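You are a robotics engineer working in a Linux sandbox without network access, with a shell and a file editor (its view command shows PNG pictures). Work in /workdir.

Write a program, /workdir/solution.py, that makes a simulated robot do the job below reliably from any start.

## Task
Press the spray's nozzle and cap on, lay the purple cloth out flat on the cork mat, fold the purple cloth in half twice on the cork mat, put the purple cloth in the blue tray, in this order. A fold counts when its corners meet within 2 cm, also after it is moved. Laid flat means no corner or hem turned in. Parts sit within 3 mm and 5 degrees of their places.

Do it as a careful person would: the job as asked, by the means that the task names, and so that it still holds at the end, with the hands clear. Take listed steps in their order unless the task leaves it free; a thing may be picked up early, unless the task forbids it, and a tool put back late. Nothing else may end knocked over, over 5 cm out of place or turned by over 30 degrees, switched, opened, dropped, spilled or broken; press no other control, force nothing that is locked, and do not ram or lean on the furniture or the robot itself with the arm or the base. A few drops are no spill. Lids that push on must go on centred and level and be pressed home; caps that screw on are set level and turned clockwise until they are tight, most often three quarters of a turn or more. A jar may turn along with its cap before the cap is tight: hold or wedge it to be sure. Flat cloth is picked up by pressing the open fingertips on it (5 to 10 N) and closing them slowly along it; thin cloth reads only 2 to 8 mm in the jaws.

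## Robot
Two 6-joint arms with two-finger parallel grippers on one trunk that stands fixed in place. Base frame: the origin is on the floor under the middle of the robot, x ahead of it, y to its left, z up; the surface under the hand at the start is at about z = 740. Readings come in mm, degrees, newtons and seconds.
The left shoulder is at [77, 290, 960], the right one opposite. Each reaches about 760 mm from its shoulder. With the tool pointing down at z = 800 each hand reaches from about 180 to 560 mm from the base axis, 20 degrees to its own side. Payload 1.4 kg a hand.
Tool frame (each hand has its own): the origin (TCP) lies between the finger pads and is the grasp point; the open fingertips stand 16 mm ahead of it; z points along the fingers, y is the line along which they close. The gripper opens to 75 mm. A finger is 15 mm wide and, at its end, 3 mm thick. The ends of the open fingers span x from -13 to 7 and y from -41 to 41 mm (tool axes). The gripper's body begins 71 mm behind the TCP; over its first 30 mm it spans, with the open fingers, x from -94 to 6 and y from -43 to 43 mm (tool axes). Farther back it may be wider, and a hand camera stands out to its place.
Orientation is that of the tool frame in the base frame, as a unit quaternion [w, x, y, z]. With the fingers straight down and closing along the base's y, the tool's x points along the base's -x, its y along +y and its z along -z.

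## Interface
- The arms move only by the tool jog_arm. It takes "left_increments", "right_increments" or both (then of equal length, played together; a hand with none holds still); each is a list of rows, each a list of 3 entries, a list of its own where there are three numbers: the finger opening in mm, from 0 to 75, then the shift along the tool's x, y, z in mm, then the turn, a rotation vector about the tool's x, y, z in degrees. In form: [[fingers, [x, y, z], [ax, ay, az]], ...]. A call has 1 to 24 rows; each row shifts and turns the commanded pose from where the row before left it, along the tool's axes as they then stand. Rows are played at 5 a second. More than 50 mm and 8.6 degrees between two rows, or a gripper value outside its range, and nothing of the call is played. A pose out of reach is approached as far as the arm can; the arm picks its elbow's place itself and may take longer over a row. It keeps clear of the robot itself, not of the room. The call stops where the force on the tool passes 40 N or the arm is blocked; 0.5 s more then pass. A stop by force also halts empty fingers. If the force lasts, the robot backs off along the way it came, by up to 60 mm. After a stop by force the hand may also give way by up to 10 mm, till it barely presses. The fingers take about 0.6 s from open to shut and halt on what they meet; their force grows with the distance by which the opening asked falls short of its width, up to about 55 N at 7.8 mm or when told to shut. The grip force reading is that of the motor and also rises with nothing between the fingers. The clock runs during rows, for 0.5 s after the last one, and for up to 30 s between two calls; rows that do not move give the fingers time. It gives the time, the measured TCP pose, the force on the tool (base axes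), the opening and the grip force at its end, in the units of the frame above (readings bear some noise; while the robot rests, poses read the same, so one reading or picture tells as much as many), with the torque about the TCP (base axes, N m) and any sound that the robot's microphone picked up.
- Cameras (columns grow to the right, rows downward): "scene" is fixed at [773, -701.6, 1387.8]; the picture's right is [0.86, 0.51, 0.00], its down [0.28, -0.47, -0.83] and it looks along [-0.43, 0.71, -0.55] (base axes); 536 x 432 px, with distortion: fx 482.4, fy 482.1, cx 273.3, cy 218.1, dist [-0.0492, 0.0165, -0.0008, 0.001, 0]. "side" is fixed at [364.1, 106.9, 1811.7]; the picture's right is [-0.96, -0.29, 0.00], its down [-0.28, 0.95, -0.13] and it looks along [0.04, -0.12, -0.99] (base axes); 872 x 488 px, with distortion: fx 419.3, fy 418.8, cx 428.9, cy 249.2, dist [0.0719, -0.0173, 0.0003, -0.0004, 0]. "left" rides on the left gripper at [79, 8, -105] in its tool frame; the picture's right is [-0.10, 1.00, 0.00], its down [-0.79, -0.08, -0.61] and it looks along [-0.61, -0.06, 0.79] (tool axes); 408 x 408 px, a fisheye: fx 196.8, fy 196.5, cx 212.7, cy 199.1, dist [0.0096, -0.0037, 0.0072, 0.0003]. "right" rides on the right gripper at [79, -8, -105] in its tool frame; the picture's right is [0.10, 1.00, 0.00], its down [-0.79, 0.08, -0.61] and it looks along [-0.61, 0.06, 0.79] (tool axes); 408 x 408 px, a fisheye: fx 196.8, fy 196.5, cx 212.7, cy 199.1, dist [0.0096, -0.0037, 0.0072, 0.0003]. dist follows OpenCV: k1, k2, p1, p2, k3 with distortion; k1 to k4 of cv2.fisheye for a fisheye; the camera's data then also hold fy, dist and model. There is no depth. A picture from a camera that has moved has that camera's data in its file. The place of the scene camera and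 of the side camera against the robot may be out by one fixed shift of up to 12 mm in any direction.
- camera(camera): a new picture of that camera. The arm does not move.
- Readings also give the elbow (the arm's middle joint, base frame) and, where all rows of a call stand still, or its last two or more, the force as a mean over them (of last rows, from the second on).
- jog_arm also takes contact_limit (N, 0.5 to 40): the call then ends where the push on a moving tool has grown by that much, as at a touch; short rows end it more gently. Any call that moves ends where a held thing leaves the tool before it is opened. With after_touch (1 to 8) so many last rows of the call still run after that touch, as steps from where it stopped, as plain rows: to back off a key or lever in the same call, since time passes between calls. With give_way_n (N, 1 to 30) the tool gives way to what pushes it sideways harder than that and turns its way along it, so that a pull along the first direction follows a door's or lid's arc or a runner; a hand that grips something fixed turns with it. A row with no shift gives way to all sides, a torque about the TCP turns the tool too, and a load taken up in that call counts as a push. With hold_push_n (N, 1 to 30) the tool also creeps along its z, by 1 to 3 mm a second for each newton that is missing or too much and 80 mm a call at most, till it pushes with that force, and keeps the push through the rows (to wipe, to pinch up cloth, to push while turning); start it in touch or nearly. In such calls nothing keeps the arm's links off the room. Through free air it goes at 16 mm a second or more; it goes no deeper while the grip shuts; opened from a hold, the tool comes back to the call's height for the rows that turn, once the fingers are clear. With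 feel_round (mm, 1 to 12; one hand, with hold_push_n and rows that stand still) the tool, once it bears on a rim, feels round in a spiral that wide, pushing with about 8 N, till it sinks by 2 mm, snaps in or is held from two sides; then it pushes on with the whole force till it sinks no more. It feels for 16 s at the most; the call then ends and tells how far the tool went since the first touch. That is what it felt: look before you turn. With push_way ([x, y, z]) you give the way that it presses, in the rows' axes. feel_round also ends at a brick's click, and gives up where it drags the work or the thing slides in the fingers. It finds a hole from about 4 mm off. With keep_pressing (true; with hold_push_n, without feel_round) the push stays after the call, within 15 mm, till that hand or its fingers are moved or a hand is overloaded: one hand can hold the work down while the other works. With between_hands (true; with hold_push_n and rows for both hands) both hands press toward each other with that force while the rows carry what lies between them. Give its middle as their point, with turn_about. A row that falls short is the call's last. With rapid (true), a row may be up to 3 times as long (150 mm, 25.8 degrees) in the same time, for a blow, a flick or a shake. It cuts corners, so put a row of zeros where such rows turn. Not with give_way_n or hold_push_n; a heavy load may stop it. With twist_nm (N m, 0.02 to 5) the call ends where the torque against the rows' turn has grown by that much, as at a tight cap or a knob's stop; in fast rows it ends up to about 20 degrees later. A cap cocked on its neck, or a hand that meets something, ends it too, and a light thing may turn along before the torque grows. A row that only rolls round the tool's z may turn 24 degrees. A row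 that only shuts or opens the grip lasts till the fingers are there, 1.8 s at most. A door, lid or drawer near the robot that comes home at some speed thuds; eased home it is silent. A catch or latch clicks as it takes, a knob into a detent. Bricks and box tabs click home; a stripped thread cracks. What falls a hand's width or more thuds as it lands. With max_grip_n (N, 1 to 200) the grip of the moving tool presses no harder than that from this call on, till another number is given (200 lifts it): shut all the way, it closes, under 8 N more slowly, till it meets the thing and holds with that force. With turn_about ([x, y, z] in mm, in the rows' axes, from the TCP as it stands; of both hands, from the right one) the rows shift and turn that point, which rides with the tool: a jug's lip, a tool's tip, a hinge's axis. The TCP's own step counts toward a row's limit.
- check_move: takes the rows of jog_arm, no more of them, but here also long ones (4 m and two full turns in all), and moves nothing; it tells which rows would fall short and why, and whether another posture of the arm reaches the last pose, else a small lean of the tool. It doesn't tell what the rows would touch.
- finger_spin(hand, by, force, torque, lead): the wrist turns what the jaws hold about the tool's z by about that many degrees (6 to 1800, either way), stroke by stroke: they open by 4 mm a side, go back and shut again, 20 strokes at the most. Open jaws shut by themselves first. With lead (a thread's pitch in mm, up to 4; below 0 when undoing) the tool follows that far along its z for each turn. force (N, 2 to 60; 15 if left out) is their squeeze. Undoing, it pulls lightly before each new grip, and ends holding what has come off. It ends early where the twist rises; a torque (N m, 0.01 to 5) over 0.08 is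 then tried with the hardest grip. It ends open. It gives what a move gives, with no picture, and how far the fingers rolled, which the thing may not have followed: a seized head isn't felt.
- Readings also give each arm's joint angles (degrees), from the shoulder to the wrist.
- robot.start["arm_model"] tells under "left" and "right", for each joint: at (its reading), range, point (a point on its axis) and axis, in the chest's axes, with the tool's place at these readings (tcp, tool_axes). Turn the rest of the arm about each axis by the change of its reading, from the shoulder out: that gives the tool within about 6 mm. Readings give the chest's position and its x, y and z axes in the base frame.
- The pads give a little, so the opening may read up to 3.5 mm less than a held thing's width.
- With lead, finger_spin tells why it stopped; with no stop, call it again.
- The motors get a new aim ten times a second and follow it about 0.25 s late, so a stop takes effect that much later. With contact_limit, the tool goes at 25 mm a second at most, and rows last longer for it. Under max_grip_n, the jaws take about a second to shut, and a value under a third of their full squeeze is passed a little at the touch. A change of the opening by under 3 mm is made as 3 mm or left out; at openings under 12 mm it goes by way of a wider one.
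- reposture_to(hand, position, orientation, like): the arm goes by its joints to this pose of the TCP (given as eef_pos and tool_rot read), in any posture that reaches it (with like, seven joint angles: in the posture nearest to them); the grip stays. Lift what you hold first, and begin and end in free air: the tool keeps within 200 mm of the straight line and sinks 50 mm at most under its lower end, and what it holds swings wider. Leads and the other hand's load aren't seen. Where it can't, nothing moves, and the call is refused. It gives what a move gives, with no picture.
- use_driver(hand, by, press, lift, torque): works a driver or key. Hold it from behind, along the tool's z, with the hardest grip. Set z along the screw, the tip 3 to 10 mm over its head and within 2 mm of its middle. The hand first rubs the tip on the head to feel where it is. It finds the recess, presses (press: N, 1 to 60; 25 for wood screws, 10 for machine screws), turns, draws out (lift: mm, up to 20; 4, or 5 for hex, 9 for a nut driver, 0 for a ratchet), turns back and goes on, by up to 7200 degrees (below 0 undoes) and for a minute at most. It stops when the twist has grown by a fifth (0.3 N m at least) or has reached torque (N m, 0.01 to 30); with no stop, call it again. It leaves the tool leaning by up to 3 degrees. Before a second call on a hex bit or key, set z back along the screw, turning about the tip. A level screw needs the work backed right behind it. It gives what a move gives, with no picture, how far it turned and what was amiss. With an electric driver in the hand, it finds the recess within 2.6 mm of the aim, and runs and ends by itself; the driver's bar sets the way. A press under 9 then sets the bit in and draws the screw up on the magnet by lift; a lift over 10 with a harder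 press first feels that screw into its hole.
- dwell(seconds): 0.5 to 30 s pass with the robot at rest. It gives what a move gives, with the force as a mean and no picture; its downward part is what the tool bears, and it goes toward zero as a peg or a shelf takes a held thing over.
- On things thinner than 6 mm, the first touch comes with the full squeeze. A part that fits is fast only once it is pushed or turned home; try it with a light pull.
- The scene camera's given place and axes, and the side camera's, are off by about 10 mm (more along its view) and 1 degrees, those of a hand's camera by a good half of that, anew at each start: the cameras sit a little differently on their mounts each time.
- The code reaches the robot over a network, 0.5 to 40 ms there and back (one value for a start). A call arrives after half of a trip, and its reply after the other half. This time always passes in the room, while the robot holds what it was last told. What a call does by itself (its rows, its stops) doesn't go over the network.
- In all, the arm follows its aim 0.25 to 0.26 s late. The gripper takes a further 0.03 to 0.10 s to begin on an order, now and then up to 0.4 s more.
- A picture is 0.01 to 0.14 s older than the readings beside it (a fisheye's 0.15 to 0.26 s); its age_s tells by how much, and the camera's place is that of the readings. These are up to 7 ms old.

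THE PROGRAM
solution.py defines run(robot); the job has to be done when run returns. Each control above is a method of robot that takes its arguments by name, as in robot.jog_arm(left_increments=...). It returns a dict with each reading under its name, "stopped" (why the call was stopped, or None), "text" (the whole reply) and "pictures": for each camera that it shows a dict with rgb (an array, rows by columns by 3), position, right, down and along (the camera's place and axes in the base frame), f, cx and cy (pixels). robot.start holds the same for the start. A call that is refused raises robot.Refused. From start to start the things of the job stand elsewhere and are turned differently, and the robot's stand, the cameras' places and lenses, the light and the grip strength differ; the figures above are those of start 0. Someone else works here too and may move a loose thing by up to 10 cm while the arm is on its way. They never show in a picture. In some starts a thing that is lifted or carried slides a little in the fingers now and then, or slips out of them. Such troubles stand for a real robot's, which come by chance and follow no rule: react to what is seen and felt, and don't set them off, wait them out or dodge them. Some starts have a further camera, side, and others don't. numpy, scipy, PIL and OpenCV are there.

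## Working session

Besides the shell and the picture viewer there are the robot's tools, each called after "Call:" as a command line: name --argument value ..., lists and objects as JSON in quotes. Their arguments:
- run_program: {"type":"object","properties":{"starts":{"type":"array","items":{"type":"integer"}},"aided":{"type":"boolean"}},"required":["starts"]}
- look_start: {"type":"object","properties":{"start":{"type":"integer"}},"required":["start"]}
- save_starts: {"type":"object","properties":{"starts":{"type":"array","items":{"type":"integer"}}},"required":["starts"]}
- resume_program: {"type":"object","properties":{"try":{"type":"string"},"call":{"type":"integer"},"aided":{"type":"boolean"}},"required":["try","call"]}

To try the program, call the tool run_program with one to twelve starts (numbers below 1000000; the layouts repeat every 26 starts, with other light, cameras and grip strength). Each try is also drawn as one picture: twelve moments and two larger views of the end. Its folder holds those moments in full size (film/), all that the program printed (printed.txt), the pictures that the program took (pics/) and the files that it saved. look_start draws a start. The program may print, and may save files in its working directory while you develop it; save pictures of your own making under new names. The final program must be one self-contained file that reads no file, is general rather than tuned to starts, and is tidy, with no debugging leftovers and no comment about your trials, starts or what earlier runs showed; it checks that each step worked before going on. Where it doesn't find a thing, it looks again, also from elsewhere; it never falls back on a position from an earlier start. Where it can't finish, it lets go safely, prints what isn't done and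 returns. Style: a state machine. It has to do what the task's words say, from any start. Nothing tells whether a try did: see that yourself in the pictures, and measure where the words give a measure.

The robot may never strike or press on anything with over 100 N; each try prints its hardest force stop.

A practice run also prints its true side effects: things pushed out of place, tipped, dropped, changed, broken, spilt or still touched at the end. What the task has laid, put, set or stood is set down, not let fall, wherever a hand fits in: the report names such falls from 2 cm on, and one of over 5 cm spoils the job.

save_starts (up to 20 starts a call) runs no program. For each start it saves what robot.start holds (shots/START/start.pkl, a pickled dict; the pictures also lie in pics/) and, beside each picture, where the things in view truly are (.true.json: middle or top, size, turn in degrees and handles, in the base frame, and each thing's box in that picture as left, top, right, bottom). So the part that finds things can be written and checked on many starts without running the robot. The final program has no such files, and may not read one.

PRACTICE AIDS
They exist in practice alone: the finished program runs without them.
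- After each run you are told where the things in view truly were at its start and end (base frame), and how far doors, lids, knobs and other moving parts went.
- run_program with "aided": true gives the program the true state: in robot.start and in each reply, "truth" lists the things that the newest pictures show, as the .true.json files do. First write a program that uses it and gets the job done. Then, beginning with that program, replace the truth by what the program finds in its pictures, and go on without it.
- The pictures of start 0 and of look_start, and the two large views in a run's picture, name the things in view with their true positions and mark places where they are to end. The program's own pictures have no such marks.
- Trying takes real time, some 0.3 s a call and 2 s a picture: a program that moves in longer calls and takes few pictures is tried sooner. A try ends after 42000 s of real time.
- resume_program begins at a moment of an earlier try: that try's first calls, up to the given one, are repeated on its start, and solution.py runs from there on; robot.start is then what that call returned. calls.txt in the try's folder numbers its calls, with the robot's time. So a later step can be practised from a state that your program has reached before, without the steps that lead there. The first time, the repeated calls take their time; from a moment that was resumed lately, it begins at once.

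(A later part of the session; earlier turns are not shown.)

```bash
cd /workdir && wc -l src/*.py && cat tools/dev.sh && cat /tmp/fl
```

```text
   188 src/arm.py
    42 src/arm0.py
   223 src/calib.py
   327 src/cloth.py
   289 src/cloth_ctx15.py
   126 src/clothsee.py
   100 src/dev.py
    14 src/dev0.py
    87 src/exp_base.py
   136 src/exp_classic.py
    66 src/exp_corner.py
    27 src/exp_damage.py
    43 src/exp_diag.py
    31 src/exp_diag2.py
    11 src/exp_edge.py
    42 src/exp_fold.py
   104 src/exp_fold2.py
   123 src/exp_fold3.py
    42 src/exp_job.py
    57 src/exp_lift2.py
     7 src/exp_low.py
    25 src/exp_mirror.py
    47 src/exp_mount.py
   124 src/exp_old2.py
    27 src/exp_prim.py
    43 src/exp_rake.py
    26 src/exp_rel.py
    38 src/exp_scoop.py
     7 src/exp_spray.py
    35 src/exp_sq.py
    65 src/exp_tow.py
    16 src/exp_two.py
    21 src/exp_watch.py
   297 src/fold.py
   176 src/fold_crease.py
   228 src/fold_ctx10.py
   305 src/fold_ctx15.py
   301 src/fold_ctx16.py
   286 src/fold_ctx18.py
   176 src/fold_old.py
   208 src/fold_slay.py
   242 src/fold_twohand.py
   326 src/job.py
   301 src/job_crease.py
   302 src/job_ctx10.py
   320 src/job_ctx15.py
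   327 src/job_ctx16.py
   324 src/job_ctx18.py
   302 src/job_old.py
   302 src/job_slay.py
   138 src/kin.py
    26 src/main.py
   183 src/parts.py
   163 src/plan.py
   142 src/slay.py
   262 src/spray.py
    70 src/view.py
  8266 total
#!/bin/bash
# usage: dev.sh "python settings"   (dev build of the state machine)
cd /workdir; (cat src/kin.py src/view.py src/calib.py src/arm.py src/plan.py src/parts.py src/spray.py src/clothsee.py src/cloth.py src/fold.py src/job.py src/main.py src/dev.py src/exp_base.py src/exp_job.py src/exp_fold3.py $EXTRA; echo "STOP=();CHECK=()"; echo "$1") > solution.py; python3 -m py_compile solution.py
NOSPRAY=1;LOOP=1;SPY=1;HANDS=1;TMAX=480;CHECK=('fold_first','take_end');PAR.update(short=190,quarter=220);DRAW=dict(fold1=dict(tilt5=[5.,25.],fall1=[(22.,(9.,5.),24.),(22.,(14.,9.),24.)]),fold2=dict(arc=['fast'],inset2=[13.,27.],tilt5=[10.,25.]))
```

```bash
cd /workdir && cat src/fold.py
```

```text
# ---------------------------------------------------------------- folding and stowing
# For a fold, corners are taken by their edges, led over an arc and laid on the other corners.

class Hold:
    """A corner of the cloth, from which one edge runs along a way and the other to a side.

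    To take it, one finger pins the cloth at a depth and an inset while the other rakes the edge that lies across the way toward it.
    The hand's yaw is chosen so that it can afterwards come back by a turn."""

    OUTSIDE = 10.0

    def __init__(self, corner, way, side, depth, inset=14.0, turn=0.0):
        self.corner, self.way, self.side = corner, way, side
        self.depth, self.inset, self.turn = depth, inset, turn

    @classmethod
    def on(cls, quad, way, side, *place):
        """The hold at that corner of a quadrangle whose edges run nearest to a way and a side."""
        axis = np.abs(unit(quad.ways) @ way).argmax() % 2
        line = unit(quad.ways[axis] - quad.ways[axis + 2])
        way = line * np.sign(line @ way)
        side = np.cross(UP, way) * np.sign(np.cross(UP, way) @ side)
        return cls(quad.corners[(quad.corners @ (way + side)).argmin()], way, side, *place)

    @property
    def pin(self):
        return self.corner + self.way * self.depth + self.side * self.inset

    def grid(self, onward, aside):
        """Points on the mat at distances from the corner; rows run along the way."""
        return at_height(self.corner, MAT_Z + 2.0) + onward[:, None, None] * self.way + aside[None, :, None] * self.side

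    def sight(self, views, sideways=True, reach=70.0):
        """Put the corner where views show it, within reach of where it was taken to be."""
        steps = np.arange(-reach, reach + 20.0)
        grid = self.grid(steps, steps)
        cloth, ground = (np.max([view.sample(kind(view.image), grid) for view in views], axis=0) for kind in (purple, bare))
        patches = blobs(ndimage.binary_opening((cloth > 0.5) & (ground < 0.5), iterations=2), 400)
        if not patches:
            raise Failed("the cloth's corner is not to be seen")
        cells = np.argwhere(patches[0])
        tip, edges = cells[cells.sum(1).argmin()], []
        for axis in (0, 1):
            lines = np.arange(tip[1 - axis] + 6, min(tip[1 - axis] + 30, len(steps)))
            edges.append(np.median(patches[0].argmax(axis)[lines]) if len(lines) else tip[axis])
        onward, aside = (tip + edges) / 2.0 + steps[0] - 0.5
        self.corner = self.corner + onward * self.way + aside * self.side * sideways
        tag(views[-1], 'corner'); log('   corner', ints([onward, aside]), at_corner(self))


def rake_postures(holds):
    """Postures with level jaws that close along the holds' ways."""
    tilts = np.arange(-35.0, 56.0, 2.5)
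    options = {arm: np.vstack([tool_axes(np.full_like(tilts, heading(hold.way) + turn), tilts) for turn in (-90.0, 90.0)])
               for arm, hold in holds.items()}
    yaws = {arm: heading(-options[arm][..., 0]) for arm in holds}
    costs = {arm: np.tile((tilts - 12.0) ** 2 / 40.0, 2) + 0.2 * np.abs(wrap(yaws[arm] - outward(arm, hold.pin)))
             + 1000.0 * (np.abs(wrap(yaws[arm] - hold.turn + arm.kin.sign * 25.0)) > 105.0) for arm, hold in holds.items()}
    spots = {arm: hold.pin - hold.way * hold.depth * 0.7 for arm, hold in holds.items()}
    return spots, *best_postures(spots, options, costs, (0.0, 60.0))


def rake(rig, holds, postures, dip, push, clear=14.0, lead=2.0):
    """Press the fingertips down, the raking one a dip lower, and shut the jaws toward the pins.

    The hand leads against the finger's friction, and presses less as the jaws come together."""
    def pose(arm, opening, height, ahead=0.0, share=1.0):
        way = holds[arm].way
        axes = from_rotvec(np.cross(way, UP) * np.degrees(share * dip / max(opening, 16.0))) @ postures[arm]
        return tip_pose(holds[arm].pin + way * (ahead - opening / 2.0) + UP * (height - dip / 2.0), axes)

    def command(arm, goal, force):
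        give = arm.kin.deflection(arm.q, arm.LINK_GIVE + arm.MOTOR_GIVE) * -force
        (point, axes), (aim, aim_axes) = hovers[arm], arm.aimed
        return goal[0] + aim - point + give[:3], from_rotvec(give[3:]) @ aim_axes @ axes.T @ goal[1]

    first = max(hold.depth + hold.OUTSIDE for hold in holds.values())
    hovers = {arm: pose(arm, first, clear) for arm in holds}
    rig.play({arm: path(arm.aimed, hovers[arm], 15.0) + [None] for arm in holds}, dict.fromkeys(holds, [first]))
    for _ in range(2):
        settle(rig, hovers)
    rows = [(first, height, 0.0, 1.0, push * share) for height, share in zip([7.0] + [2.0] * 5, (0.0, 0.0, 0.5, 1.0, 1.0, 1.0))]
    for k, opening in enumerate(np.linspace(first, SHUT, 10)[1:]):
        share = np.interp(opening, (4.0, 16.0), (0.25, 1.0))
        rows.append((opening, 2.0, lead * min(k + 1, 3) * share, share, push * share))
    rows += rows[-1:] * 3
    poses, done = {arm: [command(arm, pose(arm, *row[:4]), row[4]) for row in rows] for arm in holds}, 0
    while done < len(rows):
        done += slip_row(rig.play({arm: poses[arm][done:] for arm in holds}, dict.fromkeys(holds, [row[0] for row in rows[done:]]),
                                  exact=True, max_grip_n=200.0)) or len(rows)
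    log('   rake', [(arm.side[0], h.depth, yt(postures[arm]), ints(rot(2, -heading(h.way)) @ (tip_of(arm.pose) - h.pin)), arm.width, round(arm.force[2])) for arm, h in holds.items()])


def take(rig, seen, holds, layers=1):
    """Look at corners from close by, take them and lift them a little. A hand that gets nothing tries again, farther in."""
    empty = holds
    for views in (seen.views, [], []):
        spots, postures, cost = rake_postures(empty)
        if cost > 1000.0:
            raise Failed("the cloth's corners are out of reach")
        for arm, view in hover(rig, seen, spots, postures).items():
            holds[arm].sight(views + [view], bool(views), 28.0 if views else 45.0)
        rake(rig, empty, postures, (1.3, PAR['dip2'])[layers - 1], PAR['pushes'][layers - 1], lead=PAR['leads'][layers - 1])
        rig.play({arm: path(arm.pose, (arm.point + UP * 14.0 + hold.way * PAR['slack'][layers - 1], arm.axes)) for arm, hold in empty.items()})
        held('taken', holds)
        empty = {arm: hold for arm, hold in holds.items() if arm not in holding(rig)}
        if not empty:
            return
        for arm, hold in empty.items():
            arm.fingers(30.0, 3)
            hold.depth += 4.0
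    raise Failed("the fingers did not get the cloth")


def let_fall(rig, ways, opening, heights=(0.0, 0.0), sweep=0.0):
    """Open the jaws forward along ways, level them, and sweep on, so that the rear finger lays the held edges over.

    The heights, over the mat, are that of the sweep and the least for the front finger."""
    plans = {}
    for arm, way in ways.items():
        start, first = tip_of(arm.aimed), arm.aimed[1]
        front = first[:, 1] * np.sign(first[:, 1] @ way)
        lean = -np.degrees(np.arcsin(front[2]))
        rows = [(width, 0.0, 0.0) for width in np.linspace(SHUT, opening, 5)[1:]] + [(opening, share, 0.0) for share in (0.25, 0.5, 0.75, 1.0)]
        rows += [(opening, 1.0, onward) for onward in np.linspace(0.0, sweep, 7)[1:]] * (sweep > 0.0)
        plans[arm] = []
        for width, share, onward in rows:
            turn = leaning(np.eye(3), way, -share * np.clip(lean, 0.0, 33.0))
            reach = turn @ front * width
            rear = max(start[2] + share * (MAT_Z + heights[0] - start[2]) * (sweep > 0.0), MAT_Z + heights[1] - reach[2])
            plans[arm].append(tip_pose(at_height(start, rear) + way * onward + reach / 2.0, turn @ first))
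    rig.play(plans, dict.fromkeys(ways, [row[0] for row in rows]))
    rise(rig, list(ways), UP * 50.0)


def put_back(rig, arm, hold):
    """Lay a corner down where it was taken."""
    rig.play({arm: path(arm.aimed, tip_pose(hold.pin + UP * 10.0, arm.aimed[1]), 12.0)})
    let_fall(rig, {arm: -hold.way}, 24.0)
    lying('put', {arm: hold})


def take_pair(rig, seen, hold):
    """Take two corners that lie on each other with the right hand. The left hand's camera shows if the lower one stays behind."""
    arm = rig.right
    for _ in range(3):
        take(rig, seen, {arm: hold}, 2)
        rise(rig, [arm], UP * 30.0 + hold.way * PAR['slack'][2])
        glide(rig, {rig.left: (hold.corner + vec(-60.0, 200.0, 190.0), tool_axes(-50.0, 15.0))})
        view, spots = rig.left.glimpse(), hold.grid(np.arange(14.0, 36.0), np.arange(6.0, 26.0))
        cloth, ground = (np.mean(view.sample(kind(view.image), spots) > 0.5) for kind in (purple, bare))
        lying('far', {arm: Hold.on(Quad(seen), -hold.way, hold.side, 0.)}, False); tag(view, 'under'); log('   under', round(float(cloth), 2), round(float(ground), 2)); held('lifted', {arm: hold})
        if arm in holding(rig) and ground >= cloth:
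            return
        put_back(rig, arm, hold)
        hold.depth += PAR['more2']
    raise Failed("the fingers did not get both layers")


def leaning(axes, way, degrees):
    """A posture leaned so that the hand's body leads along a way."""
    return from_rotvec(np.cross(UP, way) * degrees) @ axes


def fold_away(rig, holds, goals, pull):
    """Draw the cloth nearer by its held near corners, and lay these on the far ones."""
    def go(starts, ends, stages, step=16.0):
        """Stages are shares of the ways from starts to ends, heights and leans."""
        carry(rig, {arm: [starts[arm] + (ends[arm] - starts[arm]) * share + UP * height for share, height, _ in stages] for arm in holds},
              {arm: [leaning(postures[arm], -back, lean) for *_, lean in stages] for arm in holds}, step)

    def ends():
        return {arm: goal.pin - goal.way * PAR['overs'][0] - goal.side * PAR['out1'][arm is rig.right] for arm, goal in goals.items()}

    postures = {arm: tool_axes(heading(-arm.axes[:, 0]), 12.0) for arm in holds}
    first = {arm: at_height(tip_of(arm.pose), MAT_Z) for arm in holds}
    back = -sum(hold.way for hold in holds.values()) / 2.0
    level = np.clip(min(point[0] for point in first.values()) - 235.0, 0.0, pull)
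    starts, top = {arm: point + back * level for arm, point in first.items()}, max(22.0, np.sqrt((pull - level) * 330.0))
    go(first, starts, [(0.03, 22.0, 0.0), (0.35, 22.0, 0.0), (0.7, 22.0, 0.0), (1.0, 22.0, 0.0), (1.0, top, 0.0)], 14.0)
    for goal in goals.values():
        goal.corner = goal.corner + back * max(pull - 15.0, 0.0)
    held('pulled', holds); lying('far', goals, False)
    go(starts, ends(), [(0.04, max(35.0, top), 0.0), (0.2, max(70.0, top), 0.0), (0.42, max(115.0, top), 0.0), (0.6, 98.0, 0.0), (0.74, 70.0, 0.0)])
    for arm, goal in goals.items():
        goal.sight([arm.glimpse()])
    height, lean = PAR['hx'], PAR['lean1']
    go(starts, ends(), [(0.9, height + 22.0, lean), (1.0, height, lean)], 10.0)
    settle(rig, {arm: tip_pose(end + UP * height, arm.aimed[1]) for arm, end in ends().items()})
    lying('down', goals, False)
    let_fall(rig, {arm: -goal.way for arm, goal in goals.items()}, *PAR['fall1'])
    lying('laid', goals)


def fold_across(rig, hold, goal):
    """Lay the held end of the once folded cloth on its other end.

    The hand swings low and wide about the loose end of the new crease, so that the rest of the flap rolls over after it.
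    A stage is the hand's bearing from there, its height, its distance against that at the start, and its turn, lean and added tilt."""
    arm = rig.right
    start, end = at_height(tip_of(arm.pose), MAT_Z), goal.pin - goal.way * PAR['overs'][1] - goal.side * PAR['out2']
    first, middle = np.degrees(np.arcsin(-arm.axes[2, 0])), (start + end) / 2.0
    leans = np.arange(PAR['lean2'], -11.0, -5.0)
    last = np.array([leaning(tool_axes(heading(hold.way) + 90.0, first - 15.0), hold.way, lean) for lean in leans])
    most = leans[(strain(arm, *tip_pose(end + UP * 14.0, last)) + np.arange(len(leans)) * 10.0).argmin()]
    log('   lean', most)
    for stages in PAR['arc2']:
        points, postures = [], []
        for bearing, height, share, turn, lean, tilt in stages:
            level = np.sqrt(share ** 2 - (max(height - 14.0, 0.0) / norm(start - middle)) ** 2)
            points.append(middle + rot(2, bearing) @ (start - middle) * level + UP * height)
            postures.append(rot(2, turn) @ leaning(tool_axes(heading(hold.way) + 90.0, first + tilt), hold.way, min(lean, most)))
        carry(rig, {arm: points}, {arm: postures}, 13.0)
        both('arc', arm, hold, goal, postures[-1])
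    settle(rig, {arm: tip_pose(points[-1], arm.aimed[1])})
    lying('down', {arm: goal}, False)
    let_fall(rig, {arm: hold.way}, *PAR['fall2'])
    lying('laid', {arm: goal})


def nudge(rig, goals, outside, push):
    """Push edges that jut out beyond corners back till they are flush, with the sides of the fingers."""
    tips = {arm: goal.corner - goal.way * outside + goal.side * 26.0 for arm, goal in goals.items()}
    costs = {arm: np.abs(wrap(YAWS - heading(-goal.way))) + np.abs(TILTS - PAR['tilt5']) for arm, goal in goals.items()}
    postures, cost = best_postures(tips, dict.fromkeys(tips, POSTURES), costs, (0.0, 60.0))
    log('   nudge', round(cost), [yt(a) for a in postures.values()])
    if cost > 1000.0:
        raise Failed("the cloth's edge is out of reach")
    glide(rig, {arm: tip_pose(tips[arm] + UP * 60.0, postures[arm]) for arm in tips})
    lower(rig, tips, postures, 26.0, 10.0, 2)
    stroke(rig, {arm: goal.way * (outside + PAR['past']) for arm, goal in goals.items()}, (26.0, 26.0), push)
    lying('pushed', goals); log('   tips', [ints([(tip_of(a.pose) - g.corner) @ g.way, (tip_of(a.pose) - g.corner) @ g.side, tip_of(a.pose)[2] - MAT_Z, a.force[2]]) for a, g in goals.items()])
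    rig.play({arm: [(arm.point - goal.way * back + UP * up, arm.axes) for back, up in ((4.0, 3.0), (12.0, 8.0), (20.0, 25.0), (20.0, 55.0))]
              for arm, goal in goals.items()})
    lying('nudged', goals)


def over_tray(rig, sights):
    """Views by the left hand's camera from places (x, y from the mat's middle) and yaws, one after the other."""
    for x, y, yaw in sights:
        pose = vec(min(rig.mat.centre[0], 500.0) + x, rig.mat.centre[1] + y, 1000.0), tool_axes(yaw, 35.0)
        glide(rig, {rig.left: pose, rig.right: home(rig.right)}, {rig.left: [OPEN]})
        yield rig.left.look()


def find_tray(rig):
    """Place the tray by the left hand's camera and the fixed ones, from as many places as it takes."""
    views = [view for view in map(rig.look, rig.fixed) if view.placed]
    for view in over_tray(rig, [(0.0, 260.0, 15.0), (-60.0, 300.0, 0.0), (20.0, 150.0, 40.0)]):
        views.append(view)
        tray = Tray.find([view], rig.mat) or Tray.find(views, rig.mat)
        if tray is not None:
            return tray
    raise Failed("the tray is not to be seen")


def take_apex(rig, seen, arm):
    """Take the twice folded cloth by the corner where its creases meet. Returns the way that this corner points."""
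    corner, inside, outside = Hold.on(Quad(seen), along(0.0), along(-90.0), 0.0), 24.0, 16.0
    way = -unit(corner.way + corner.side)
    apex = seen.points[(seen.points @ way).argmax()]
    _, postures, cost = rake_postures({arm: Hold(apex, -way, corner.side, inside, 0.0, 70.0)})
    if cost > 1000.0:
        raise Failed("the folded cloth is out of reach")
    tips = {arm: apex - way * (inside - outside) / 2.0}
    hover(rig, seen, tips, postures)
    lower(rig, tips, postures, inside + outside, 26.0, 2)
    stack('before', arm)
    stroke(rig, {arm: -way * ((inside + outside) / 2.0 + PAR['lead3'])}, (inside + outside, SHUT), 8.0)
    check_grip(rig, [arm], inside + outside)
    stack('rake', arm)
    return way


def tow(rig, arm, way):
    """Draw the folded cloth by its apex over the tray's corner, and lay it down inside.

    It trails in line with its diagonal, so that no layer is pulled askew. The hand turns with it."""
    start, stages = tip_of(arm.aimed), []
    for x, y, z in PAR['track']:
        stages.append(at_height(rig.tray.centre, MAT_Z) + rig.tray.axes @ vec(min(x, 746.0 - rig.tray.centre[0]), y, z))
    track = np.array(waypoints([start, start + along(heading(way) - 50.0) * 40.0 + UP * 22.0] + stages, 5.0))
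    turns = [heading(way)]
    for step in np.diff(track, axis=0):
        turns.append(turns[-1] + np.degrees(np.cross(along(turns[-1]), step)[2] / 125.0))
    yaws = np.maximum(np.array(turns) - 90.0, np.interp(rig.tray.local(track)[:, 1], *PAR['yaws']))
    tilts = np.clip((norm((track - arm.kin.base)[:, :2]) - 470.0) / 4.2, 12.0, 52.0)
    wishes = np.array([tool_axes(yaw, tilt) @ rot(2, yaw + 90.0 - turn) for yaw, tilt, turn in zip(yaws, tilts, turns)])
    picks = np.arange(len(track))[::-8][::-1]
    log('   turns', ints(np.array(turns)[picks]), ints(yaws[picks]))
    for part in np.split(picks, np.searchsorted(rig.tray.local(track[picks])[:, 1], PAR['parts'])):
        carry(rig, {arm: track[part]}, {arm: wishes[part]}, 14.0)
        stack('tow', arm, wishes[part[-1]])
    let_fall(rig, {arm: along(90.0)}, *PAR['fall3'])
    stack('free', arm)
```

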